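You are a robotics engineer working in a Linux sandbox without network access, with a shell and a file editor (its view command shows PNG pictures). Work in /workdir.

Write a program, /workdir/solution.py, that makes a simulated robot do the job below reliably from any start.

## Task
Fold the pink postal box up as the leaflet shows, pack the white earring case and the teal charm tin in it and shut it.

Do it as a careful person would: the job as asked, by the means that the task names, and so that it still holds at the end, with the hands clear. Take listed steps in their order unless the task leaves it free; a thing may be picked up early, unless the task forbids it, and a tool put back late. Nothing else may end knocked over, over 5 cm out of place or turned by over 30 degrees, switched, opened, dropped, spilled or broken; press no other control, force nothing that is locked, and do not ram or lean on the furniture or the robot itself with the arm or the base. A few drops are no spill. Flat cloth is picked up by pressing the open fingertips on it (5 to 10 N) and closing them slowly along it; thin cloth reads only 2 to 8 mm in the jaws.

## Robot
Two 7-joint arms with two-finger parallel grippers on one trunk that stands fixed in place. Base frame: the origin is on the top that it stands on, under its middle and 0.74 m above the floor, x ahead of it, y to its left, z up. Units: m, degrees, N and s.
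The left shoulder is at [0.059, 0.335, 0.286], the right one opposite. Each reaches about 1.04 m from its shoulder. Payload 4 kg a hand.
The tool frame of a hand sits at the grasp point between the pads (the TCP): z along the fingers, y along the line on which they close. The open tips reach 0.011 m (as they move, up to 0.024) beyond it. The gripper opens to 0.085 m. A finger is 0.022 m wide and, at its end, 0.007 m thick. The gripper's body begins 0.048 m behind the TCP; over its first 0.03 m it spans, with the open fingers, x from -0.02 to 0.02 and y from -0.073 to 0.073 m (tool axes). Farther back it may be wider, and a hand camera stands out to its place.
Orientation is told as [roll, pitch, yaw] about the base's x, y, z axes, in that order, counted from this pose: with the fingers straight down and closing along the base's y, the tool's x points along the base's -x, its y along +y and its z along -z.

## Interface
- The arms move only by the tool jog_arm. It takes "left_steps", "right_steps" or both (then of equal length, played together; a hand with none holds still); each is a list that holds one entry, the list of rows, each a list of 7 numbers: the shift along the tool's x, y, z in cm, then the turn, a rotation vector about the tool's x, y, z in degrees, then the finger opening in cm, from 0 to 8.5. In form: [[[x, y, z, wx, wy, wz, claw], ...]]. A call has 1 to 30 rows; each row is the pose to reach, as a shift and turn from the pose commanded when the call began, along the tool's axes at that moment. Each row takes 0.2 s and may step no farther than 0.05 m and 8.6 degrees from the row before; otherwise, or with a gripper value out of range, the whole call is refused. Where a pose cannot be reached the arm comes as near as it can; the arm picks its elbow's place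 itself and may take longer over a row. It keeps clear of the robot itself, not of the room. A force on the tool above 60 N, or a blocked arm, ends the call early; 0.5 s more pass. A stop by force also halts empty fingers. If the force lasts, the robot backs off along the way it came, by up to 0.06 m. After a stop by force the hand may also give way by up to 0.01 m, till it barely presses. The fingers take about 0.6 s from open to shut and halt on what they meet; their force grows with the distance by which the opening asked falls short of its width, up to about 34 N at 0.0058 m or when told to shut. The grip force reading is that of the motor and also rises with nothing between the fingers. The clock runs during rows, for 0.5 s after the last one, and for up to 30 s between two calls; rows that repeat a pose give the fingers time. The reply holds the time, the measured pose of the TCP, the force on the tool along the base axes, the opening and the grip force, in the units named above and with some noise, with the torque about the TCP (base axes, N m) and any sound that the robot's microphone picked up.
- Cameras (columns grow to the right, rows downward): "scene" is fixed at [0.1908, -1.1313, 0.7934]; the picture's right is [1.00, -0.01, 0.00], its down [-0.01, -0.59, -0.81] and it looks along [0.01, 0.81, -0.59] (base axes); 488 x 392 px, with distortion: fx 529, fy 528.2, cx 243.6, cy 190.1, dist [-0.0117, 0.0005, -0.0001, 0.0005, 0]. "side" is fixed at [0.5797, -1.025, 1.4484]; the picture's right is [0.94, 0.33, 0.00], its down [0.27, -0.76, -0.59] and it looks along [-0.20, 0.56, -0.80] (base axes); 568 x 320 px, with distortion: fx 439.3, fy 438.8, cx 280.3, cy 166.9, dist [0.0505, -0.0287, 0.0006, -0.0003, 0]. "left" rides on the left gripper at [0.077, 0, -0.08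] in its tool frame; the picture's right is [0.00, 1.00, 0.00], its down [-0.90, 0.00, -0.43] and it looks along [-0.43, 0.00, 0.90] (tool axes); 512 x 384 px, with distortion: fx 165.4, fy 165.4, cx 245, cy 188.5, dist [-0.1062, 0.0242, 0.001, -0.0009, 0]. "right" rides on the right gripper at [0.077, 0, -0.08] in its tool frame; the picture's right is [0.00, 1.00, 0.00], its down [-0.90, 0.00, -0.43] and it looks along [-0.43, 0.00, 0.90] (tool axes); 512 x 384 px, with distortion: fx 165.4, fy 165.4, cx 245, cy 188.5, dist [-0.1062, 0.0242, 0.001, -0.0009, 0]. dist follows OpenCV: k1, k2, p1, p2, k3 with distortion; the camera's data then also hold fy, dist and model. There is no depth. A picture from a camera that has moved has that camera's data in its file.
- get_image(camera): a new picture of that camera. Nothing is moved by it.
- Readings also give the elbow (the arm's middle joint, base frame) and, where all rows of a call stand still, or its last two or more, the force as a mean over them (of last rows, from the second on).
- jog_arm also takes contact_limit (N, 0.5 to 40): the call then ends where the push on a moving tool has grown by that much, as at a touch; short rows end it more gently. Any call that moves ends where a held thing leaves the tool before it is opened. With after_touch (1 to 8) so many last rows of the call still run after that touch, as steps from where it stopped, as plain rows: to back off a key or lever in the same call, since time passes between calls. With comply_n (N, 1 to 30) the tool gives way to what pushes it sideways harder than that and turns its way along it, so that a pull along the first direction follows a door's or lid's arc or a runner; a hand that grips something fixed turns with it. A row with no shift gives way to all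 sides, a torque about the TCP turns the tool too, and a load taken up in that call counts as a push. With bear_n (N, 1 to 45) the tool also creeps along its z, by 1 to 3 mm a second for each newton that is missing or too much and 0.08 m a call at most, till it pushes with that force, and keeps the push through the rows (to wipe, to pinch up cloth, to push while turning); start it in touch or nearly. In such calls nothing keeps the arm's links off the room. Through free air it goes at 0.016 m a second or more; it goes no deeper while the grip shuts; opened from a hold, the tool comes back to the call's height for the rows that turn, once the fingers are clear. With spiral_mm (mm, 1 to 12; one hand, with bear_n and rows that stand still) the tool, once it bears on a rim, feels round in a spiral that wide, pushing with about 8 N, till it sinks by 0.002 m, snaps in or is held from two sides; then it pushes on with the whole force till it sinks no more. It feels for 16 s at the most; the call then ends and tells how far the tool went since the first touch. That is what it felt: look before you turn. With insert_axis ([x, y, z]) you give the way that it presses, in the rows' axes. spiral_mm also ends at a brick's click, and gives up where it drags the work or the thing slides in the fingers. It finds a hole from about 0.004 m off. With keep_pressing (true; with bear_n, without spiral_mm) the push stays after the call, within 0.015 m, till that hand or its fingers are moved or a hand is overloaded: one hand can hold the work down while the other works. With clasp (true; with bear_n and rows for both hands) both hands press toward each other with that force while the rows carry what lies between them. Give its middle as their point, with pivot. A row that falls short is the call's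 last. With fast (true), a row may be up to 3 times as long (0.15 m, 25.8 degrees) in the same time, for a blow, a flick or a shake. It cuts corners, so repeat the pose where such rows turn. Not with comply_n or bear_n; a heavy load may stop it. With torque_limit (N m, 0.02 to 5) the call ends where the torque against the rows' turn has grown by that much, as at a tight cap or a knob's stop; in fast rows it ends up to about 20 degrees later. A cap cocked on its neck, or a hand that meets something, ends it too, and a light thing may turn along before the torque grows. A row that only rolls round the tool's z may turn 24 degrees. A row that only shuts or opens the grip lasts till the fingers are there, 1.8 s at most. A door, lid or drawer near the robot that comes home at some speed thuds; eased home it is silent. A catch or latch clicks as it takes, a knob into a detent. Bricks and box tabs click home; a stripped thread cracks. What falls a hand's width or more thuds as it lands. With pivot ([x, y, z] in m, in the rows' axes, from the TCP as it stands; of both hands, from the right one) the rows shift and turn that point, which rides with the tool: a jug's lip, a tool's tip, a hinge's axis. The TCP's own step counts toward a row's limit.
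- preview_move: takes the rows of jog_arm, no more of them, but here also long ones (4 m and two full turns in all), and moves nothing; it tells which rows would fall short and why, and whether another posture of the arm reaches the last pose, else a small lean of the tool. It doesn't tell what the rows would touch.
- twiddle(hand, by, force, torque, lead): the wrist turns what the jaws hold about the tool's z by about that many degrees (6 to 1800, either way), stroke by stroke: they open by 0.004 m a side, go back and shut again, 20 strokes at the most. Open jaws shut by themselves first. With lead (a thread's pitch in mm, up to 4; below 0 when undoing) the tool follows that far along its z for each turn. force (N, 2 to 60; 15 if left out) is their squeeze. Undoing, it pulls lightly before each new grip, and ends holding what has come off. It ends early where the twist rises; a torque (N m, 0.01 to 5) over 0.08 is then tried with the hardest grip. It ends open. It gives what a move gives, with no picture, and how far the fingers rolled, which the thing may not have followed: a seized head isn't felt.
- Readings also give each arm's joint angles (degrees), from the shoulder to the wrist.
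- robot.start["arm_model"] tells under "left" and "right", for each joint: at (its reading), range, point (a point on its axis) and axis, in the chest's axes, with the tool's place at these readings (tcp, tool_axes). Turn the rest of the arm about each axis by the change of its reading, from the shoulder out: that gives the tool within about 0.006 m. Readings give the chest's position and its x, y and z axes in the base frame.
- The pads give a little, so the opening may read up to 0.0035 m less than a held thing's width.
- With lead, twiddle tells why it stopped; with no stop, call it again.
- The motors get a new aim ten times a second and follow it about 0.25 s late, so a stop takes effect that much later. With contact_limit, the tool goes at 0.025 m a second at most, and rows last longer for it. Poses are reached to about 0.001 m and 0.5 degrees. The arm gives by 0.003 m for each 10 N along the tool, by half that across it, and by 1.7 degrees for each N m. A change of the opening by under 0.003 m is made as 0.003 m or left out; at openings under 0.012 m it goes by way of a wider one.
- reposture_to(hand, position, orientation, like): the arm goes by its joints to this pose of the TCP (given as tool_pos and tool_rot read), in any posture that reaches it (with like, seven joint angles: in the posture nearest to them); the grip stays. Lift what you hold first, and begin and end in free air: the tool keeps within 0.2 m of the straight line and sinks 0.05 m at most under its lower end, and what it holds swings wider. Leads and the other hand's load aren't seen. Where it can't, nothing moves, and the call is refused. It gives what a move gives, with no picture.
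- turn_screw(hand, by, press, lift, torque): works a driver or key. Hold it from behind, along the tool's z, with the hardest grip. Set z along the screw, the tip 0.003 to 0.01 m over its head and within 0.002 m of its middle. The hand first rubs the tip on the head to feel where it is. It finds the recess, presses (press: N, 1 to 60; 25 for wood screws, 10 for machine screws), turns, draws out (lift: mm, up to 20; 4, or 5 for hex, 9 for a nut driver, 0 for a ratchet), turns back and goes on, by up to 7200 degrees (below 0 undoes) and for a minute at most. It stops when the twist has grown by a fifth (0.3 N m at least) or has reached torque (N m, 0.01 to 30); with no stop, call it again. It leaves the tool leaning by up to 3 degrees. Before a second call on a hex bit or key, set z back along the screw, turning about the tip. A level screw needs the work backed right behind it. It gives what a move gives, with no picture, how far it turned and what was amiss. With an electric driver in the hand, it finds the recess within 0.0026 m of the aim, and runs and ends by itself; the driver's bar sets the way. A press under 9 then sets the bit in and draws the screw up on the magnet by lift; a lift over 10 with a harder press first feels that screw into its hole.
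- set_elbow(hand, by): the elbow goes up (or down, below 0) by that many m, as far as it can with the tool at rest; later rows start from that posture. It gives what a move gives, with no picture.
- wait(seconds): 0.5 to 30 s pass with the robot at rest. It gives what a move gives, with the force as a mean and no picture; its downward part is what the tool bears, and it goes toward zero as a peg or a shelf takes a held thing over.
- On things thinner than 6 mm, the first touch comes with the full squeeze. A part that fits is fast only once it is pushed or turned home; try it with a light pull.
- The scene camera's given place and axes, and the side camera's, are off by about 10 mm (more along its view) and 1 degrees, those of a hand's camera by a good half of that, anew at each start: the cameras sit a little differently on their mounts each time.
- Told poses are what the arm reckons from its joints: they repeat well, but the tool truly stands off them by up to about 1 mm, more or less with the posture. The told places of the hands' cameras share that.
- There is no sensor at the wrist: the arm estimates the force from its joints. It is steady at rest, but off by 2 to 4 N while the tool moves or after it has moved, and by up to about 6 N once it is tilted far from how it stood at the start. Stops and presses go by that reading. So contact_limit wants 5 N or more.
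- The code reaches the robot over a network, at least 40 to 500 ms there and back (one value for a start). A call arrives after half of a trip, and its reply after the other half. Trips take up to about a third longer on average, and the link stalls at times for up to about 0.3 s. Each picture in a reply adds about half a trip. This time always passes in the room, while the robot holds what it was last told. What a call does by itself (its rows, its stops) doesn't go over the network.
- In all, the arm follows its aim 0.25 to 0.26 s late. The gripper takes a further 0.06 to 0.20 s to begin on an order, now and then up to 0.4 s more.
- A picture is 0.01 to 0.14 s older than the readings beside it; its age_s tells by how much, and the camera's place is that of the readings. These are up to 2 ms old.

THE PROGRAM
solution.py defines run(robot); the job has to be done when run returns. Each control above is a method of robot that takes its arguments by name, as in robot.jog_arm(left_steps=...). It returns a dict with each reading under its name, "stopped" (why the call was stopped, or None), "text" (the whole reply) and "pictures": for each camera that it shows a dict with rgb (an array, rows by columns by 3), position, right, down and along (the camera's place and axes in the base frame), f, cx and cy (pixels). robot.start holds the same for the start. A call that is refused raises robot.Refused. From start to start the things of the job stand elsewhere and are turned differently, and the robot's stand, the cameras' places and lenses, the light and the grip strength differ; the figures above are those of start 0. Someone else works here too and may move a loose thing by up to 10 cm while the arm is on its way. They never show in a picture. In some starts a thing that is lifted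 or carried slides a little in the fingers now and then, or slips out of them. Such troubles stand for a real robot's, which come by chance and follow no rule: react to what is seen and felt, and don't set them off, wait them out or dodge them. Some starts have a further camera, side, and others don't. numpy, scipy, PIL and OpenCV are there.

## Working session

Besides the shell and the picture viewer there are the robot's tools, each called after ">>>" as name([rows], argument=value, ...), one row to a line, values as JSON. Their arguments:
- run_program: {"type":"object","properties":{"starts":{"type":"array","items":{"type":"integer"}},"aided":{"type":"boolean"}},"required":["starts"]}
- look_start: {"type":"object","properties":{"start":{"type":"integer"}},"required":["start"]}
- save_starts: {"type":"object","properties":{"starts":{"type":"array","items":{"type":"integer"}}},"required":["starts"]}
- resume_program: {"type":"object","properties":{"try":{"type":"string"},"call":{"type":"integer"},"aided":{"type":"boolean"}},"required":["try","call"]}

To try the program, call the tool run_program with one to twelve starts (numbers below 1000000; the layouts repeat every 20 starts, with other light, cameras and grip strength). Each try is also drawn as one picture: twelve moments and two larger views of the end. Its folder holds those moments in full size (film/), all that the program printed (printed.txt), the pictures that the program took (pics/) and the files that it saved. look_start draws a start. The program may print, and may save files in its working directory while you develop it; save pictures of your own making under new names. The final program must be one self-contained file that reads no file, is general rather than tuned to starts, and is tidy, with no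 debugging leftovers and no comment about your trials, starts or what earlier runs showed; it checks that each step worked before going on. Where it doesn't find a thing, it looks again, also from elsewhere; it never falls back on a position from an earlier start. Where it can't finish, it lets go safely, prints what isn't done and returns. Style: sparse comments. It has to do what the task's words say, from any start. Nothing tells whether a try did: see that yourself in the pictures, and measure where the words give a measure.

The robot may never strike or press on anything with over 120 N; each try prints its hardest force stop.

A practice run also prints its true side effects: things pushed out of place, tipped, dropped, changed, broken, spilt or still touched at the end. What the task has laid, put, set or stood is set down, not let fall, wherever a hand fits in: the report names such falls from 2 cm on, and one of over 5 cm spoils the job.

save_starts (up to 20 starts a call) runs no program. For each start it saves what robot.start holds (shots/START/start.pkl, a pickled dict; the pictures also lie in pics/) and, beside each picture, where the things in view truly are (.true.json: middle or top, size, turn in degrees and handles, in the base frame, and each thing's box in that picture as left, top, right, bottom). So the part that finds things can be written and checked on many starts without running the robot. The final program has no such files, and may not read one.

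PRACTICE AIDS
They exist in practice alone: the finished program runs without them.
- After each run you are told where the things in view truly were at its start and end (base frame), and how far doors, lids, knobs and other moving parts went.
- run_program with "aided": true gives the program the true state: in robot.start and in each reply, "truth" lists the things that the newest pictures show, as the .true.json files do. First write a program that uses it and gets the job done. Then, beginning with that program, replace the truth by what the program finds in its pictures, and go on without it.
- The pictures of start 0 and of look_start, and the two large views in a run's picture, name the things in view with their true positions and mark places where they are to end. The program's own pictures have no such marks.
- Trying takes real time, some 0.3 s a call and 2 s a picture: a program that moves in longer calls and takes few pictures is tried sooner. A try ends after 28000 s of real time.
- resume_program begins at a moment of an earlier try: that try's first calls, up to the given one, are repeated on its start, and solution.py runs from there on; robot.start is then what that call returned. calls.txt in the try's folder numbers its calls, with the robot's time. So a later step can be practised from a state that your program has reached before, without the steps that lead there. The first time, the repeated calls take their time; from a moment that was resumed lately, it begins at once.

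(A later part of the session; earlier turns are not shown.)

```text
truly, parts that move: pink postal box left side turns from 90 (shut) to 0 (open) degrees: -0 at the start, -0 to 146.4 on the way, 89.6 at the end; pink postal box left front ear turns from 90 (shut) to 0 (open) degrees: -0 at the start, -27.9 to 145.3 on the way, 89.6 at the end; pink postal box left back ear turns from 90 (shut) to 0 (open) degrees: 0 at the start, -27.9 to 151.7 on the way, 89.4 at the end; pink postal box front wall turns from 90 (shut) to 0 (open) degrees: -0 at the start, -0 to 91.2 on the way, 89.5 at the end; pink postal box back wall turns from 90 (shut) to 0 (open) degrees: -0 at the start, -0.2 to 90.5 on the way, 87.5 at the end; pink postal box wall top turns from 90 (shut) to 0 (open) degrees: -0 at the start, -0 to 97.2 on the way, 82.1 at the end; pink postal box right front ear turns from 90 (shut) to 0 (open) degrees: -0 at the start, -27.9 to 144.4 on the way, 89.6 at the end; pink postal box inner wall turns from 90 (shut) to 0 (open) degrees: -0 at the start, -0 to 109.9 on the way, 97 at the end
The box is folded, packed and shut.

start 507: the program ran to its end; ended at 819 s after 435 calls; force stops 0; side effects: none; picture: runs/081_start507/film.png
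truly, at the start (base frame, m): pink postal box middle [0.256, -0.202, 0.002], turned 84.0 degrees; white earring case middle [0.314, 0.035, 0.017], turned -107.0 degrees; pink postal box inside top [0.254, -0.201, 0.003], turned 84.0 degrees; teal charm tin middle [0.23, 0.061, 0.017], turned -107.0 degrees; pink postal box left front ear middle [0.337, -0.318, 0.002], turned to -0.0 degrees (shut 90.0, open 0.0); pink postal box inner wall middle [0.405, -0.217, 0.002], turned to -0.0 degrees (shut 90.0, open 0.0); pink postal box wall top middle [0.376, -0.214, 0.002], turned to -0.0 degrees (shut 90.0, open 0.0); pink postal box left side middle [0.245, -0.308, 0.002], turned to -0.0 degrees (shut 90.0, open 0.0); pink postal box front wall middle [0.348, -0.211, 0.002], turned to -0.0 degrees (shut 90.0, open 0.0); pink postal box right front ear middle [0.359, -0.105, 0.002], turned to -0.0 degrees (shut 90.0, open 0.0); pink postal box left back ear middle [0.153, -0.298, 0.002], turned to 0.0 degrees (shut 90.0, open 0.0); order board middle [0.271, 0.048, 0.006], turned -107.0 degrees; pink postal box back wall middle [0.164, -0.192, 0.002], turned to -0.0 degrees (shut 90.0, open 0.0)
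truly, at the end (base frame, m): pink postal box middle [0.252, -0.148, 0.002], turned -116.0 degrees; white earring case middle [0.238, -0.179, 0.012], turned 155.0 degrees; pink postal box inside top [0.253, -0.149, 0.003], turned -116.0 degrees; teal charm tin middle [0.265, -0.12, 0.012], turned 158.0 degrees; pink postal box left lid wing middle [0.29, -0.081, 0.03], turned to 89.6 degrees (shut 90.0, open 0.0); pink postal box left side middle [0.287, -0.075, 0.027], turned to 89.8 degrees (shut 90.0, open 0.0); pink postal box lid middle [0.258, -0.151, 0.049], turned to 95.4 degrees (shut 90.0, open 0.0); pink postal box wall top middle [0.194, -0.121, 0.053], turned to 82.8 degrees (shut 90.0, open 0.0); pink postal box left front ear middle [0.217, -0.074, 0.027], turned to 89.6 degrees (shut 90.0, open 0.0); pink postal box left back ear middle [0.332, -0.128, 0.027], turned to 89.5 degrees (shut 90.0, open 0.0); pink postal box inner wall middle [0.198, -0.123, 0.028], turned to 96.3 degrees (shut 90.0, open 0.0); pink postal box lid flap middle [0.202, -0.125, 0.025], turned to 84.3 degrees (shut 90.0, open 0.0); pink postal box front wall middle [0.191, -0.119, 0.027], turned to 89.5 degrees (shut 90.0, open 0.0); pink postal box back wall middle [0.313, -0.178, 0.027], turned to 87.7 degrees (shut 90.0, open 0.0); order board middle [0.271, 0.048, 0.006], turned -107.0 degrees; pink postal box right front ear middle [0.172, -0.168, 0.027], turned to 89.6 degrees (shut 90.0, open 0.0)
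truly, parts that move: pink postal box left front ear turns from 90 (shut) to 0 (open) degrees: -0 at the start, -27.5 to 146.7 on the way, 89.6 at the end; pink postal box inner wall turns from 90 (shut) to 0 (open) degrees: -0 at the start, -0 to 109.9 on the way, 96.3 at the end; pink postal box wall top turns from 90 (shut) to 0 (open) degrees: -0 at the start, -0 to 97.4 on the way, 82.8 at the end; pink postal box left side turns from 90 (shut) to 0 (open) degrees: -0 at the start, -0 to 146.1 on the way, 89.8 at the end; pink postal box front wall turns from 90 (shut) to 0 (open) degrees: -0 at the start, -0 to 91.3 on the way, 89.5 at the end; pink postal box right front ear turns from 90 (shut) to 0 (open) degrees: -0 at the start, -27.9 to 145.4 on the way, 89.6 at the end; pink postal box left back ear turns from 90 (shut) to 0 (open) degrees: 0 at the start, -27.5 to 151.5 on the way, 89.5 at the end; pink postal box back wall turns from 90 (shut) to 0 (open) degrees: -0 at the start, -0.3 to 90.5 on the way, 87.7 at the end
The box is folded, packed and shut.

start 508: the program ran to its end; ended at 782 s after 422 calls; force stops 0; side effects: none; picture: runs/081_start508/film.png
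truly, at the start (base frame, m): pink postal box middle [0.303, -0.129, 0.002], turned 78.0 degrees; white earring case middle [0.184, 0.119, 0.017], turned 76.0 degrees; pink postal box inside top [0.301, -0.129, 0.003], turned 78.0 degrees; teal charm tin middle [0.27, 0.098, 0.017], turned 76.0 degrees; pink postal box inner wall middle [0.449, -0.16, 0.002], turned to -0.0 degrees (shut 90.0, open 0.0); pink postal box wall top middle [0.421, -0.154, 0.002], turned to -0.0 degrees (shut 90.0, open 0.0); pink postal box right front ear middle [0.415, -0.043, 0.002], turned to -0.0 degrees (shut 90.0, open 0.0); pink postal box left front ear middle [0.372, -0.253, 0.002], turned to -0.0 degrees (shut 90.0, open 0.0); pink postal box front wall middle [0.393, -0.148, 0.002], turned to -0.0 degrees (shut 90.0, open 0.0); pink postal box right side middle [0.325, -0.024, 0.002], turned to -0.0 degrees (shut 90.0, open 0.0); order board middle [0.228, 0.108, 0.006], turned 76.0 degrees; pink postal box left side middle [0.281, -0.234, 0.002], turned to -0.0 degrees (shut 90.0, open 0.0); pink postal box right back ear middle [0.235, -0.006, 0.002], turned to 0.0 degrees (shut 90.0, open 0.0); pink postal box left back ear middle [0.191, -0.215, 0.002], turned to 0.0 degrees (shut 90.0, open 0.0); pink postal box back wall middle [0.212, -0.11, 0.002], turned to -0.0 degrees (shut 90.0, open 0.0); pink postal box right lid wing middle [0.144, 0.002, 0.002], turned to 0.0 degrees (shut 90.0, open 0.0)
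truly, at the end (base frame, m): pink postal box middle [0.246, -0.1, 0.002], turned -112.0 degrees; white earring case middle [0.234, -0.133, 0.012], turned -22.0 degrees; pink postal box inside top [0.248, -0.101, 0.003], turned -112.0 degrees; teal charm tin middle [0.259, -0.071, 0.012], turned -14.0 degrees; pink postal box left lid wing middle [0.279, -0.03, 0.03], turned to 88.6 degrees (shut 90.0, open 0.0); pink postal box left side middle [0.277, -0.025, 0.027], turned to 89.8 degrees (shut 90.0, open 0.0); pink postal box lid middle [0.252, -0.102, 0.049], turned to 93.7 degrees (shut 90.0, open 0.0); pink postal box wall top middle [0.188, -0.076, 0.053], turned to 82.3 degrees (shut 90.0, open 0.0); pink postal box left front ear middle [0.208, -0.028, 0.027], turned to 89.6 degrees (shut 90.0, open 0.0); pink postal box left back ear middle [0.325, -0.075, 0.027], turned to 89.6 degrees (shut 90.0, open 0.0); pink postal box inner wall middle [0.191, -0.078, 0.028], turned to 96.8 degrees (shut 90.0, open 0.0); pink postal box lid flap middle [0.195, -0.079, 0.025], turned to 86.4 degrees (shut 90.0, open 0.0); pink postal box front wall middle [0.185, -0.075, 0.027], turned to 89.5 degrees (shut 90.0, open 0.0); pink postal box back wall middle [0.308, -0.126, 0.027], turned to 89.4 degrees (shut 90.0, open 0.0); order board middle [0.228, 0.107, 0.006], turned 77.0 degrees; pink postal box right front ear middle [0.168, -0.125, 0.027], turned to 89.6 degrees (shut 90.0, open 0.0)
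truly, parts that move: pink postal box inner wall turns from 90 (shut) to 0 (open) degrees: -0 at the start, -0 to 108.8 on the way, 96.8 at the end; pink postal box wall top turns from 90 (shut) to 0 (open) degrees: -0 at the start, -0 to 97.2 on the way, 82.3 at the end; pink postal box right front ear turns from 90 (shut) to 0 (open) degrees: -0 at the start, -26.5 to 144.7 on the way, 89.6 at the end; pink postal box left front ear turns from 90 (shut) to 0 (open) degrees: -0 at the start, -27.9 to 144.5 on the way, 89.6 at the end; pink postal box front wall turns from 90 (shut) to 0 (open) degrees: -0 at the start, -0 to 91.6 on the way, 89.5 at the end; pink postal box right side turns from 90 (shut) to 0 (open) degrees: -0 at the start, -0.1 to 145.7 on the way, 89.6 at the end; pink postal box left side turns from 90 (shut) to 0 (open) degrees: -0 at the start, -0 to 146.5 on the way, 89.8 at the end; pink postal box right back ear turns from 90 (shut) to 0 (open) degrees: 0 at the start, -26.5 to 152.1 on the way, 89.6 at the end
The box is folded, packed and shut.

start 509: the program ran to its end; ended at 879 s after 416 calls; force stops 0; side effects: none; picture: runs/081_start509/film.png
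truly, at the start (base frame, m): pink postal box middle [0.238, -0.12, 0.002], turned 92.0 degrees; white earring case middle [0.232, 0.166, 0.017], turned 131.0 degrees; pink postal box inside top [0.237, -0.12, 0.003], turned 92.0 degrees; teal charm tin middle [0.298, 0.224, 0.017], turned 131.0 degrees; pink postal box inner wall middle [0.388, -0.113, 0.002], turned to -0.0 degrees (shut 90.0, open 0.0); pink postal box wall top middle [0.359, -0.115, 0.002], turned to -0.0 degrees (shut 90.0, open 0.0); pink postal box front wall middle [0.33, -0.116, 0.002], turned to -0.0 degrees (shut 90.0, open 0.0); pink postal box right front ear middle [0.326, -0.009, 0.002], turned to -0.0 degrees (shut 90.0, open 0.0); pink postal box left front ear middle [0.335, -0.223, 0.002], turned to -0.0 degrees (shut 90.0, open 0.0); pink postal box right side middle [0.234, -0.013, 0.002], turned to -0.0 degrees (shut 90.0, open 0.0); pink postal box left side middle [0.243, -0.227, 0.002], turned to -0.0 degrees (shut 90.0, open 0.0); order board middle [0.266, 0.196, 0.006], turned 131.0 degrees; pink postal box back wall middle [0.146, -0.123, 0.002], turned to -0.0 degrees (shut 90.0, open 0.0); pink postal box right back ear middle [0.142, -0.016, 0.002], turned to 0.0 degrees (shut 90.0, open 0.0); pink postal box left back ear middle [0.151, -0.23, 0.002], turned to 0.0 degrees (shut 90.0, open 0.0)
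truly, at the end (base frame, m): pink postal box middle [0.243, -0.102, 0.002], turned -110.0 degrees; pink postal box inside top [0.244, -0.102, 0.003], turned -110.0 degrees; teal charm tin middle [0.253, -0.071, 0.012], turned -21.0 degrees; pink postal box left lid wing middle [0.272, -0.03, 0.031], turned to 88.9 degrees (shut 90.0, open 0.0); pink postal box left side middle [0.271, -0.025, 0.027], turned to 89.5 degrees (shut 90.0, open 0.0); pink postal box lid middle [0.248, -0.103, 0.05], turned to 92.4 degrees (shut 90.0, open 0.0); pink postal box wall top middle [0.183, -0.08, 0.053], turned to 82.7 degrees (shut 90.0, open 0.0); pink postal box left front ear middle [0.201, -0.031, 0.027], turned to 89.6 degrees (shut 90.0, open 0.0); pink postal box left back ear middle [0.321, -0.073, 0.027], turned to 89.6 degrees (shut 90.0, open 0.0); order board middle [0.267, 0.194, 0.006], turned 131.0 degrees; pink postal box inner wall middle [0.187, -0.081, 0.028], turned to 96.4 degrees (shut 90.0, open 0.0); pink postal box lid flap middle [0.19, -0.082, 0.026], turned to 87.7 degrees (shut 90.0, open 0.0); pink postal box front wall middle [0.18, -0.079, 0.027], turned to 89.5 degrees (shut 90.0, open 0.0); pink postal box back wall middle [0.305, -0.125, 0.027], turned to 89.9 degrees (shut 90.0, open 0.0); pink postal box right front ear middle [0.165, -0.129, 0.027], turned to 89.6 degrees (shut 90.0, open 0.0); pink postal box right back ear middle [0.284, -0.173, 0.027], turned to 89.6 degrees (shut 90.0, open 0.0)
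truly, parts that move: pink postal box inner wall turns from 90 (shut) to 0 (open) degrees: -0 at the start, -0 to 109.5 on the way, 96.4 at the end; pink postal box wall top turns from 90 (shut) to 0 (open) degrees: -0 at the start, -0 to 97.2 on the way, 82.7 at the end; pink postal box front wall turns from 90 (shut) to 0 (open) degrees: -0 at the start, -0 to 91.2 on the way, 89.5 at the end; pink postal box right front ear turns from 90 (shut) to 0 (open) degrees: -0 at the start, -24.6 to 144.4 on the way, 89.6 at the end; pink postal box left front ear turns from 90 (shut) to 0 (open) degrees: -0 at the start, -26 to 145.9 on the way, 89.6 at the end; pink postal box right side turns from 90 (shut) to 0 (open) degrees: -0 at the start, -0 to 145 on the way, 89.5 at the end; pink postal box left side turns from 90 (shut) to 0 (open) degrees: -0 at the start, -0 to 145.5 on the way, 89.5 at the end; pink postal box back wall turns from 90 (shut) to 0 (open) degrees: -0 at the start, -0 to 90.5 on the way, 89.9 at the end
The box is folded, packed and shut.

start 510: the program ran to its end; ended at 885 s after 413 calls; force stops 0; side effects: none; picture: runs/081_start510/film.png
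truly, at the start (base frame, m): pink postal box middle [0.294, -0.085, 0.002], turned 109.0 degrees; white earring case middle [0.286, 0.159, 0.017], turned 92.0 degrees; pink postal box inside top [0.292, -0.085, 0.003], turned 109.0 degrees; teal charm tin middle [0.374, 0.161, 0.017], turned 92.0 degrees; order board middle [0.331, 0.16, 0.006], turned 92.0 degrees; pink postal box left front ear middle [0.417, -0.155, 0.002], turned to -0.0 degrees (shut 90.0, open 0.0); pink postal box left side middle [0.329, -0.186, 0.002], turned to -0.0 degrees (shut 90.0, open 0.0); pink postal box inner wall middle [0.435, -0.036, 0.002], turned to -0.0 degrees (shut 90.0, open 0.0); pink postal box right front ear middle [0.346, 0.047, 0.002], turned to -0.0 degrees (shut 90.0, open 0.0); pink postal box wall top middle [0.409, -0.045, 0.002], turned to -0.0 degrees (shut 90.0, open 0.0); pink postal box front wall middle [0.381, -0.054, 0.002], turned to -0.0 degrees (shut 90.0, open 0.0); pink postal box left back ear middle [0.242, -0.216, 0.002], turned to 0.0 degrees (shut 90.0, open 0.0); pink postal box right side middle [0.259, 0.017, 0.002], turned to -0.0 degrees (shut 90.0, open 0.0); pink postal box back wall middle [0.207, -0.115, 0.002], turned to -0.0 degrees (shut 90.0, open 0.0)
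truly, at the end (base frame, m): pink postal box middle [0.241, -0.1, 0.002], turned -113.0 degrees; white earring case middle [0.227, -0.133, 0.012], turned -22.0 degrees; pink postal box inside top [0.242, -0.101, 0.003], turned -113.0 degrees; teal charm tin middle [0.251, -0.07, 0.012], turned -17.0 degrees; pink postal box left lid wing middle [0.275, -0.03, 0.033], turned to 87.9 degrees (shut 90.0, open 0.0); pink postal box left side middle [0.272, -0.025, 0.027], turned to 89.7 degrees (shut 90.0, open 0.0); pink postal box lid middle [0.247, -0.103, 0.052], turned to 92.9 degrees (shut 90.0, open 0.0); pink postal box wall top middle [0.182, -0.076, 0.053], turned to 82.8 degrees (shut 90.0, open 0.0); pink postal box left front ear middle [0.202, -0.027, 0.027], turned to 89.6 degrees (shut 90.0, open 0.0); pink postal box left back ear middle [0.32, -0.076, 0.027], turned to 89.4 degrees (shut 90.0, open 0.0); pink postal box lid flap middle [0.19, -0.079, 0.031], turned to 86.8 degrees (shut 90.0, open 0.0); pink postal box inner wall middle [0.185, -0.077, 0.028], turned to 96.3 degrees (shut 90.0, open 0.0); pink postal box front wall middle [0.179, -0.074, 0.027], turned to 89.5 degrees (shut 90.0, open 0.0); order board middle [0.333, 0.16, 0.006], turned 91.0 degrees; pink postal box back wall middle [0.303, -0.127, 0.027], turned to 87.5 degrees (shut 90.0, open 0.0); pink postal box right front ear middle [0.162, -0.124, 0.027], turned to 89.6 degrees (shut 90.0, open 0.0)
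truly, parts that move: pink postal box left front ear turns from 90 (shut) to 0 (open) degrees: -0 at the start, -27.9 to 145.7 on the way, 89.6 at the end; pink postal box left side turns from 90 (shut) to 0 (open) degrees: -0 at the start, -0 to 146.6 on the way, 89.7 at the end; pink postal box inner wall turns from 90 (shut) to 0 (open) degrees: -0 at the start, -0 to 109.4 on the way, 96.3 at the end; pink postal box right front ear turns from 90 (shut) to 0 (open) degrees: -0 at the start, -21.5 to 146.3 on the way, 89.6 at the end; pink postal box wall top turns from 90 (shut) to 0 (open) degrees: -0 at the start, -0 to 97.3 on the way, 82.8 at the end; pink postal box front wall turns from 90 (shut) to 0 (open) degrees: -0 at the start, -0 to 91.6 on the way, 89.5 at the end; pink postal box left back ear turns from 90 (shut) to 0 (open) degrees: 0 at the start, -27.9 to 153.3 on the way, 89.4 at the end; pink postal box right side turns from 90 (shut) to 0 (open) degrees: -0 at the start, -0 to 143.9 on the way, 89.6 at the end
The box is folded, packed and shut.

start 513: the program ran to its end; ended at 869 s after 458 calls; force stops 0; side effects: none; picture: runs/081_start513/film.png
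truly, at the start (base frame, m): pink postal box middle [0.258, -0.109, 0.002], turned 27.0 degrees; white earring case middle [0.515, 0.085, 0.017], turned -133.0 degrees; pink postal box inside top [0.257, -0.108, 0.003], turned 27.0 degrees; teal charm tin middle [0.45, 0.144, 0.017], turned -133.0 degrees; order board middle [0.481, 0.115, 0.006], turned -133.0 degrees; pink postal box inner wall middle [0.327, -0.242, 0.002], turned to -0.0 degrees (shut 90.0, open 0.0); pink postal box right front ear middle [0.396, -0.142, 0.002], turned to -0.0 degrees (shut 90.0, open 0.0); pink postal box wall top middle [0.314, -0.217, 0.002], turned to -0.0 degrees (shut 90.0, open 0.0); pink postal box front wall middle [0.301, -0.191, 0.002], turned to -0.0 degrees (shut 90.0, open 0.0); pink postal box right back ear middle [0.311, 0.021, 0.002], turned to 0.0 degrees (shut 90.0, open 0.0); pink postal box right lid wing middle [0.26, 0.097, 0.002], turned to 0.0 degrees (shut 90.0, open 0.0); pink postal box right side middle [0.353, -0.06, 0.002], turned to -0.0 degrees (shut 90.0, open 0.0); pink postal box left front ear middle [0.206, -0.24, 0.002], turned to -0.0 degrees (shut 90.0, open 0.0)
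truly, at the end (base frame, m): pink postal box middle [0.243, -0.102, 0.002], turned -112.0 degrees; white earring case middle [0.231, -0.134, 0.012], turned -21.0 degrees; pink postal box inside top [0.244, -0.102, 0.003], turned -112.0 degrees; teal charm tin middle [0.254, -0.072, 0.012], turned -22.0 degrees; pink postal box left lid wing middle [0.275, -0.031, 0.034], turned to 88.6 degrees (shut 90.0, open 0.0); pink postal box left side middle [0.273, -0.026, 0.027], turned to 89.5 degrees (shut 90.0, open 0.0); pink postal box lid middle [0.249, -0.105, 0.053], turned to 92.3 degrees (shut 90.0, open 0.0); pink postal box wall top middle [0.184, -0.079, 0.053], turned to 86.2 degrees (shut 90.0, open 0.0); pink postal box left front ear middle [0.203, -0.03, 0.027], turned to 89.6 degrees (shut 90.0, open 0.0); pink postal box left back ear middle [0.321, -0.076, 0.027], turned to 89.4 degrees (shut 90.0, open 0.0); pink postal box lid flap middle [0.191, -0.082, 0.032], turned to 87.4 degrees (shut 90.0, open 0.0); pink postal box inner wall middle [0.187, -0.08, 0.028], turned to 93.0 degrees (shut 90.0, open 0.0); pink postal box front wall middle [0.18, -0.077, 0.027], turned to 89.4 degrees (shut 90.0, open 0.0); pink postal box back wall middle [0.306, -0.127, 0.027], turned to 87.5 degrees (shut 90.0, open 0.0); pink postal box right front ear middle [0.164, -0.127, 0.027], turned to 89.6 degrees (shut 90.0, open 0.0); pink postal box right back ear middle [0.282, -0.175, 0.027], turned to 89.4 degrees (shut 90.0, open 0.0)
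truly, parts that move: pink postal box inner wall turns from 90 (shut) to 0 (open) degrees: -0 at the start, -0 to 110.7 on the way, 93 at the end; pink postal box right front ear turns from 90 (shut) to 0 (open) degrees: -0 at the start, -27.9 to 146.9 on the way, 89.6 at the end; pink postal box wall top turns from 90 (shut) to 0 (open) degrees: -0 at the start, -0 to 97.3 on the way, 86.2 at the end; pink postal box front wall turns from 90 (shut) to 0 (open) degrees: -0 at the start, -0.1 to 91.6 on the way, 89.4 at the end; pink postal box right back ear turns from 90 (shut) to 0 (open) degrees: 0 at the start, -27.9 to 153.7 on the way, 89.4 at the end; pink postal box right lid wing turns from 90 (shut) to 0 (open) degrees: 0 at the start, 0 to 152.5 on the way, 89.5 at the end; pink postal box right side turns from 90 (shut) to 0 (open) degrees: -0 at the start, -0 to 146.2 on the way, 89.5 at the end; pink postal box left front ear turns from 90 (shut) to 0 (open) degrees: -0 at the start, -27.9 to 146.9 on the way, 89.6 at the end
The box is folded, packed and shut.

start 517: the program ran to its end; ended at 810 s after 427 calls; force stops 0; side effects: none; picture: runs/081_start517/film.png
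truly, at the start (base frame, m): pink postal box middle [0.266, -0.162, 0.002], turned 101.0 degrees; white earring case middle [0.297, 0.185, 0.017], turned 3.0 degrees; pink postal box inside top [0.264, -0.162, 0.003], turned 101.0 degrees; teal charm tin middle [0.301, 0.097, 0.017], turned 3.0 degrees; pink postal box left front ear middle [0.377, -0.249, 0.002], turned to -0.0 degrees (shut 90.0, open 0.0); pink postal box inner wall middle [0.413, -0.133, 0.002], turned to -0.0 degrees (shut 90.0, open 0.0); pink postal box wall top middle [0.385, -0.139, 0.002], turned to -0.0 degrees (shut 90.0, open 0.0); order board middle [0.299, 0.14, 0.006], turned 3.0 degrees; pink postal box left side middle [0.286, -0.267, 0.002], turned to -0.0 degrees (shut 90.0, open 0.0); pink postal box front wall middle [0.357, -0.144, 0.002], turned to -0.0 degrees (shut 90.0, open 0.0); pink postal box right front ear middle [0.336, -0.039, 0.002], turned to -0.0 degrees (shut 90.0, open 0.0); pink postal box left back ear middle [0.196, -0.285, 0.002], turned to 0.0 degrees (shut 90.0, open 0.0); pink postal box right side middle [0.245, -0.057, 0.002], turned to -0.0 degrees (shut 90.0, open 0.0)
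truly, at the end (base frame, m): pink postal box middle [0.243, -0.102, 0.002], turned -109.0 degrees; white earring case middle [0.234, -0.135, 0.012], turned 162.0 degrees; pink postal box inside top [0.244, -0.102, 0.003], turned -109.0 degrees; teal charm tin middle [0.254, -0.073, 0.012], turned 164.0 degrees; pink postal box left lid wing middle [0.272, -0.03, 0.033], turned to 88.0 degrees (shut 90.0, open 0.0); pink postal box left side middle [0.269, -0.025, 0.027], turned to 89.6 degrees (shut 90.0, open 0.0); pink postal box lid middle [0.249, -0.104, 0.052], turned to 93.1 degrees (shut 90.0, open 0.0); pink postal box wall top middle [0.182, -0.081, 0.053], turned to 82.9 degrees (shut 90.0, open 0.0); pink postal box left back ear middle [0.32, -0.072, 0.027], turned to 89.4 degrees (shut 90.0, open 0.0); pink postal box left front ear middle [0.2, -0.032, 0.027], turned to 89.6 degrees (shut 90.0, open 0.0); pink postal box lid flap middle [0.19, -0.084, 0.03], turned to 86.7 degrees (shut 90.0, open 0.0); pink postal box inner wall middle [0.186, -0.082, 0.028], turned to 96.2 degrees (shut 90.0, open 0.0); order board middle [0.302, 0.14, 0.006], turned 3.0 degrees; pink postal box back wall middle [0.307, -0.124, 0.027], turned to 87.5 degrees (shut 90.0, open 0.0); pink postal box front wall middle [0.179, -0.08, 0.027], turned to 89.5 degrees (shut 90.0, open 0.0); pink postal box right back ear middle [0.285, -0.173, 0.027], turned to 89.4 degrees (shut 90.0, open 0.0)
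truly, parts that move: pink postal box left front ear turns from 90 (shut) to 0 (open) degrees: -0 at the start, -25.6 to 145 on the way, 89.6 at the end; pink postal box inner wall turns from 90 (shut) to 0 (open) degrees: -0 at the start, -0 to 99.7 on the way, 96.2 at the end; pink postal box wall top turns from 90 (shut) to 0 (open) degrees: -0 at the start, -0 to 97.5 on the way, 82.9 at the end; pink postal box left side turns from 90 (shut) to 0 (open) degrees: -0 at the start, -0 to 145.4 on the way, 89.6 at the end; pink postal box front wall turns from 90 (shut) to 0 (open) degrees: -0 at the start, -0 to 91.9 on the way, 89.5 at the end; pink postal box right front ear turns from 90 (shut) to 0 (open) degrees: -0 at the start, -25.2 to 144.7 on the way, 89.6 at the end; pink postal box left back ear turns from 90 (shut) to 0 (open) degrees: 0 at the start, -25.5 to 152.1 on the way, 89.4 at the end; pink postal box right side turns from 90 (shut) to 0 (open) degrees: -0 at the start, -0 to 145.3 on the way, 89.6 at the end
The box is folded, packed and shut.

start 519: the program ran to its end; ended at 845 s after 423 calls; force stops 0; side effects: none; picture: runs/081_start519/film.png
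truly, at the start (base frame, m): pink postal box middle [0.253, -0.165, 0.002], turned 91.0 degrees; white earring case middle [0.246, 0.168, 0.017], turned 36.0 degrees; pink postal box inside top [0.251, -0.165, 0.003], turned 91.0 degrees; teal charm tin middle [0.297, 0.097, 0.017], turned 36.0 degrees; pink postal box inner wall middle [0.403, -0.164, 0.002], turned to -0.0 degrees (shut 90.0, open 0.0); pink postal box wall top middle [0.374, -0.164, 0.002], turned to -0.0 degrees (shut 90.0, open 0.0); pink postal box front wall middle [0.345, -0.164, 0.002], turned to -0.0 degrees (shut 90.0, open 0.0); pink postal box left front ear middle [0.347, -0.271, 0.002], turned to -0.0 degrees (shut 90.0, open 0.0); pink postal box left side middle [0.254, -0.272, 0.002], turned to -0.0 degrees (shut 90.0, open 0.0); pink postal box right front ear middle [0.344, -0.057, 0.002], turned to -0.0 degrees (shut 90.0, open 0.0); pink postal box right side middle [0.252, -0.058, 0.002], turned to -0.0 degrees (shut 90.0, open 0.0); pink postal box left back ear middle [0.162, -0.273, 0.002], turned to 0.0 degrees (shut 90.0, open 0.0); pink postal box back wall middle [0.161, -0.166, 0.002], turned to -0.0 degrees (shut 90.0, open 0.0); order board middle [0.272, 0.132, 0.006], turned 36.0 degrees; pink postal box right back ear middle [0.16, -0.059, 0.002], turned to 0.0 degrees (shut 90.0, open 0.0); pink postal box lid middle [0.074, -0.167, 0.002], turned to -0.0 degrees (shut 90.0, open 0.0)
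truly, at the end (base frame, m): pink postal box middle [0.244, -0.102, 0.002], turned -115.0 degrees; white earring case middle [0.23, -0.136, 0.012], turned 156.0 degrees; pink postal box inside top [0.245, -0.103, 0.003], turned -115.0 degrees; teal charm tin middle [0.257, -0.074, 0.012], turned 151.0 degrees; pink postal box left lid wing middle [0.28, -0.034, 0.032], turned to 89.8 degrees (shut 90.0, open 0.0); pink postal box left side middle [0.278, -0.028, 0.027], turned to 89.6 degrees (shut 90.0, open 0.0); pink postal box lid middle [0.25, -0.105, 0.051], turned to 93.7 degrees (shut 90.0, open 0.0); pink postal box wall top middle [0.186, -0.076, 0.053], turned to 82.2 degrees (shut 90.0, open 0.0); pink postal box left front ear middle [0.208, -0.028, 0.027], turned to 89.6 degrees (shut 90.0, open 0.0); pink postal box left back ear middle [0.323, -0.08, 0.027], turned to 89.4 degrees (shut 90.0, open 0.0); pink postal box inner wall middle [0.189, -0.078, 0.028], turned to 96.9 degrees (shut 90.0, open 0.0); pink postal box front wall middle [0.183, -0.075, 0.027], turned to 89.5 degrees (shut 90.0, open 0.0); order board middle [0.274, 0.133, 0.006], turned 36.0 degrees; pink postal box back wall middle [0.305, -0.13, 0.027], turned to 87.6 degrees (shut 90.0, open 0.0); pink postal box right front ear middle [0.164, -0.124, 0.027], turned to 89.6 degrees (shut 90.0, open 0.0); pink postal box right back ear middle [0.279, -0.177, 0.027], turned to 89.4 degrees (shut 90.0, open 0.0)
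truly, parts that move: pink postal box inner wall turns from 90 (shut) to 0 (open) degrees: -0 at the start, -0 to 109.2 on the way, 96.9 at the end; pink postal box wall top turns from 90 (shut) to 0 (open) degrees: -0 at the start, -0 to 97.4 on the way, 82.2 at the end; pink postal box front wall turns from 90 (shut) to 0 (open) degrees: -0 at the start, -0 to 91.5 on the way, 89.5 at the end; pink postal box left front ear turns from 90 (shut) to 0 (open) degrees: -0 at the start, -25 to 143.9 on the way, 89.6 at the end; pink postal box left side turns from 90 (shut) to 0 (open) degrees: -0 at the start, -0 to 145.2 on the way, 89.6 at the end; pink postal box right front ear turns from 90 (shut) to 0 (open) degrees: -0 at the start, -27.2 to 145 on the way, 89.6 at the end; pink postal box right side turns from 90 (shut) to 0 (open) degrees: -0 at the start, -0 to 146 on the way, 89.6 at the end; pink postal box left back ear turns from 90 (shut) to 0 (open) degrees: 0 at the start, -25 to 151.3 on the way, 89.4 at the end
Interrupted: stopped in row 7 (left hand): the held thing left the tool; the commanded pose is now the measured one
The box is folded, packed and shut.
```

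```bash
cd /workdir && md5sum solution.py keep/solution_080.py && wc solution.py && ls runs | tail -25
```

```text
f98cb0edaee3af4ea2c02019041807f6  solution.py
f98cb0edaee3af4ea2c02019041807f6  keep/solution_080.py
 1184  6785 55752 solution.py
078_start413
078_start415
078_start417
078_start419
079_start409
080_start500
080_start503
080_start505
080_start506
080_start511
080_start512
080_start514
080_start515
080_start516
080_start518
081_start501
081_start502
081_start504
081_start507
081_start508
081_start509
081_start510
081_start513
081_start517
081_start519
```

```bash
cd /workdir && for s in 502 519 509; do echo == $s; ls runs/081_start$s; ls runs/081_start$s/pics | tr '\n' ' '; echo; cat runs/081_start$s/printed.txt | tail -20; grep -n "left the tool" runs/081_start$s/calls.txt; done
```

```text
== 502
calls.txt
film
film.png
pics
printed.txt
solution.py
000_left.json 000_left.png 000_right.json 000_right.png 000_scene.json 000_scene.png 000_side.json 000_side.png 011_left.json 011_left.png 012_right.json 012_right.png 017_left.json 017_left.png 019_right.json 019_right.png 025_left.json 025_left.png 026_right.json 026_right.png 033_left.json 033_left.png 034_right.json 034_right.png 039_left.json 039_left.png 040_right.json 040_right.png 045_left.json 045_left.png 046_right.json 046_right.png 060_left.json 060_left.png 061_right.json 061_right.png 075_left.json 075_left.png 076_right.json 076_right.png 088_left.json 088_left.png 089_right.json 089_right.png 102_left.json 102_left.png 103_right.json 103_right.png 107_left.json 107_left.png 108_right.json 108_right.png 113_left.json 113_left.png 114_right.json 114_right.png 120_left.json 120_left.png 122_right.json 122_right.png 128_left.json 128_left.png 129_right.json 129_right.png 145_left.json 145_left.png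 146_right.json 146_right.png 163_left.json 163_left.png 164_right.json 164_right.png 177_left.json 177_left.png 178_right.json 178_right.png 193_left.json 193_left.png 194_right.json 194_right.png 217_left.json 217_left.png 218_right.json 218_right.png 243_left.json 243_left.png 244_right.json 244_right.png 261_left.json 261_left.png 262_right.json 262_right.png 277_left.json 277_left.png 278_right.json 278_right.png 291_left.json 291_left.png 292_right.json 292_right.png 310_left.json 310_left.png 311_right.json 311_right.png 327_left.json 327_left.png 328_right.json 328_right.png 343_left.json 343_left.png 344_right.json 344_right.png 363_left.json 363_left.png 364_right.json 364_right.png 377_left.json 377_left.png 378_right.json 378_right.png 381_left.json 381_left.png 382_right.json 382_right.png 386_left.json 386_left.png 387_right.json 387_right.png 391_left.json 391_left.png 392_right.json 392_right.png 396_left.json 396_left.png 409_left.json 409_left.png 410_right.json 410_right.png 414_left.json 414_left.png 415_right.json 415_right.png 419_left.json 419_left.png 428_left.json 428_left.png 429_right.json 429_right.png 433_left.json 433_left.png 434_right.json 434_right.png 437_left.json 437_left.png 451_left.json 451_left.png 452_right.json 452_right.png 475_left.json 475_left.png 476_right.json 476_right.png 480_left.json 480_left.png 481_right.json 481_right.png 491_left.json 491_left.png 492_right.json 492_right.png 496_left.json 496_left.png 497_right.json 497_right.png 
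Interrupted: stopped in row 2 (left hand): the held thing left the tool; the commanded pose is now the measured one
The box is folded, packed and shut.
== 519
calls.txt
film
film.png
pics
printed.txt
solution.py
000_left.json 000_left.png 000_right.json 000_right.png 000_scene.json 000_scene.png 000_side.json 000_side.png 011_left.json 011_left.png 012_right.json 012_right.png 017_left.json 017_left.png 018_right.json 018_right.png 025_left.json 025_left.png 026_right.json 026_right.png 033_left.json 033_left.png 034_right.json 034_right.png 039_left.json 039_left.png 040_right.json 040_right.png 045_left.json 045_left.png 046_right.json 046_right.png 064_left.json 064_left.png 065_right.json 065_right.png 080_left.json 080_left.png 081_right.json 081_right.png 094_left.json 094_left.png 095_right.json 095_right.png 099_left.json 099_left.png 100_right.json 100_right.png 105_left.json 105_left.png 106_right.json 106_right.png 112_left.json 112_left.png 113_right.json 113_right.png 119_left.json 119_left.png 120_right.json 120_right.png 137_left.json 137_left.png 138_right.json 138_right.png 155_left.json 155_left.png 156_right.json 156_right.png 169_left.json 169_left.png 170_right.json 170_right.png 185_left.json 185_left.png 186_right.json 186_right.png 210_left.json 210_left.png 211_right.json 211_right.png 234_left.json 234_left.png 235_right.json 235_right.png 252_left.json 252_left.png 253_right.json 253_right.png 268_left.json 268_left.png 269_right.json 269_right.png 282_left.json 282_left.png 283_right.json 283_right.png 300_left.json 300_left.png 301_right.json 301_right.png 317_left.json 317_left.png 318_right.json 318_right.png 333_left.json 333_left.png 335_right.json 335_right.png 355_left.json 355_left.png 356_right.json 356_right.png 368_left.json 368_left.png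 369_right.json 369_right.png 373_left.json 373_left.png 374_right.json 374_right.png 379_left.json 379_left.png 380_right.json 380_right.png 384_left.json 384_left.png 385_right.json 385_right.png 388_left.json 388_left.png 400_left.json 400_left.png 401_right.json 401_right.png 405_left.json 405_left.png 406_right.json 406_right.png 409_left.json 409_left.png 425_left.json 425_left.png 426_right.json 426_right.png 450_left.json 450_left.png 451_right.json 451_right.png 455_left.json 455_left.png 456_right.json 456_right.png 469_left.json 469_left.png 470_right.json 470_right.png 474_left.json 474_left.png 475_right.json 475_right.png 
Interrupted: stopped in row 7 (left hand): the held thing left the tool; the commanded pose is now the measured one
The box is folded, packed and shut.
== 509
calls.txt
film
film.png
pics
printed.txt
solution.py
000_left.json 000_left.png 000_right.json 000_right.png 000_scene.json 000_scene.png 000_side.json 000_side.png 010_left.json 010_left.png 011_right.json 011_right.png 016_left.json 016_left.png 017_right.json 017_right.png 025_left.json 025_left.png 026_right.json 026_right.png 033_left.json 033_left.png 034_right.json 034_right.png 039_left.json 039_left.png 040_right.json 040_right.png 045_left.json 045_left.png 046_right.json 046_right.png 058_left.json 058_left.png 059_right.json 059_right.png 073_left.json 073_left.png 074_right.json 074_right.png 087_left.json 087_left.png 088_right.json 088_right.png 093_left.json 093_left.png 094_right.json 094_right.png 099_left.json 099_left.png 100_right.json 100_right.png 106_left.json 106_left.png 107_right.json 107_right.png 113_left.json 113_left.png 114_right.json 114_right.png 133_left.json 133_left.png 134_right.json 134_right.png 150_left.json 150_left.png 151_right.json 151_right.png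 164_left.json 164_left.png 165_right.json 165_right.png 179_left.json 179_left.png 180_right.json 180_right.png 204_left.json 204_left.png 205_right.json 205_right.png 231_left.json 231_left.png 232_right.json 232_right.png 249_left.json 249_left.png 250_right.json 250_right.png 264_left.json 264_left.png 265_right.json 265_right.png 278_left.json 278_left.png 279_right.json 279_right.png 297_left.json 297_left.png 298_right.json 298_right.png 314_left.json 314_left.png 315_right.json 315_right.png 330_left.json 330_left.png 331_right.json 331_right.png 350_left.json 350_left.png 351_right.json 351_right.png 364_left.json 364_left.png 365_right.json 365_right.png 368_left.json 368_left.png 369_right.json 369_right.png 373_left.json 373_left.png 374_right.json 374_right.png 379_left.json 379_left.png 380_right.json 380_right.png 383_left.json 383_left.png 396_left.json 396_left.png 397_right.json 397_right.png 402_left.json 402_left.png 403_right.json 403_right.png 406_left.json 406_left.png 420_left.json 420_left.png 421_right.json 421_right.png 446_left.json 446_left.png 447_right.json 447_right.png 451_left.json 451_left.png 452_right.json 452_right.png 462_left.json 462_left.png 463_right.json 463_right.png 467_left.json 467_left.png 468_right.json 468_right.png 
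The box is folded, packed and shut.
```

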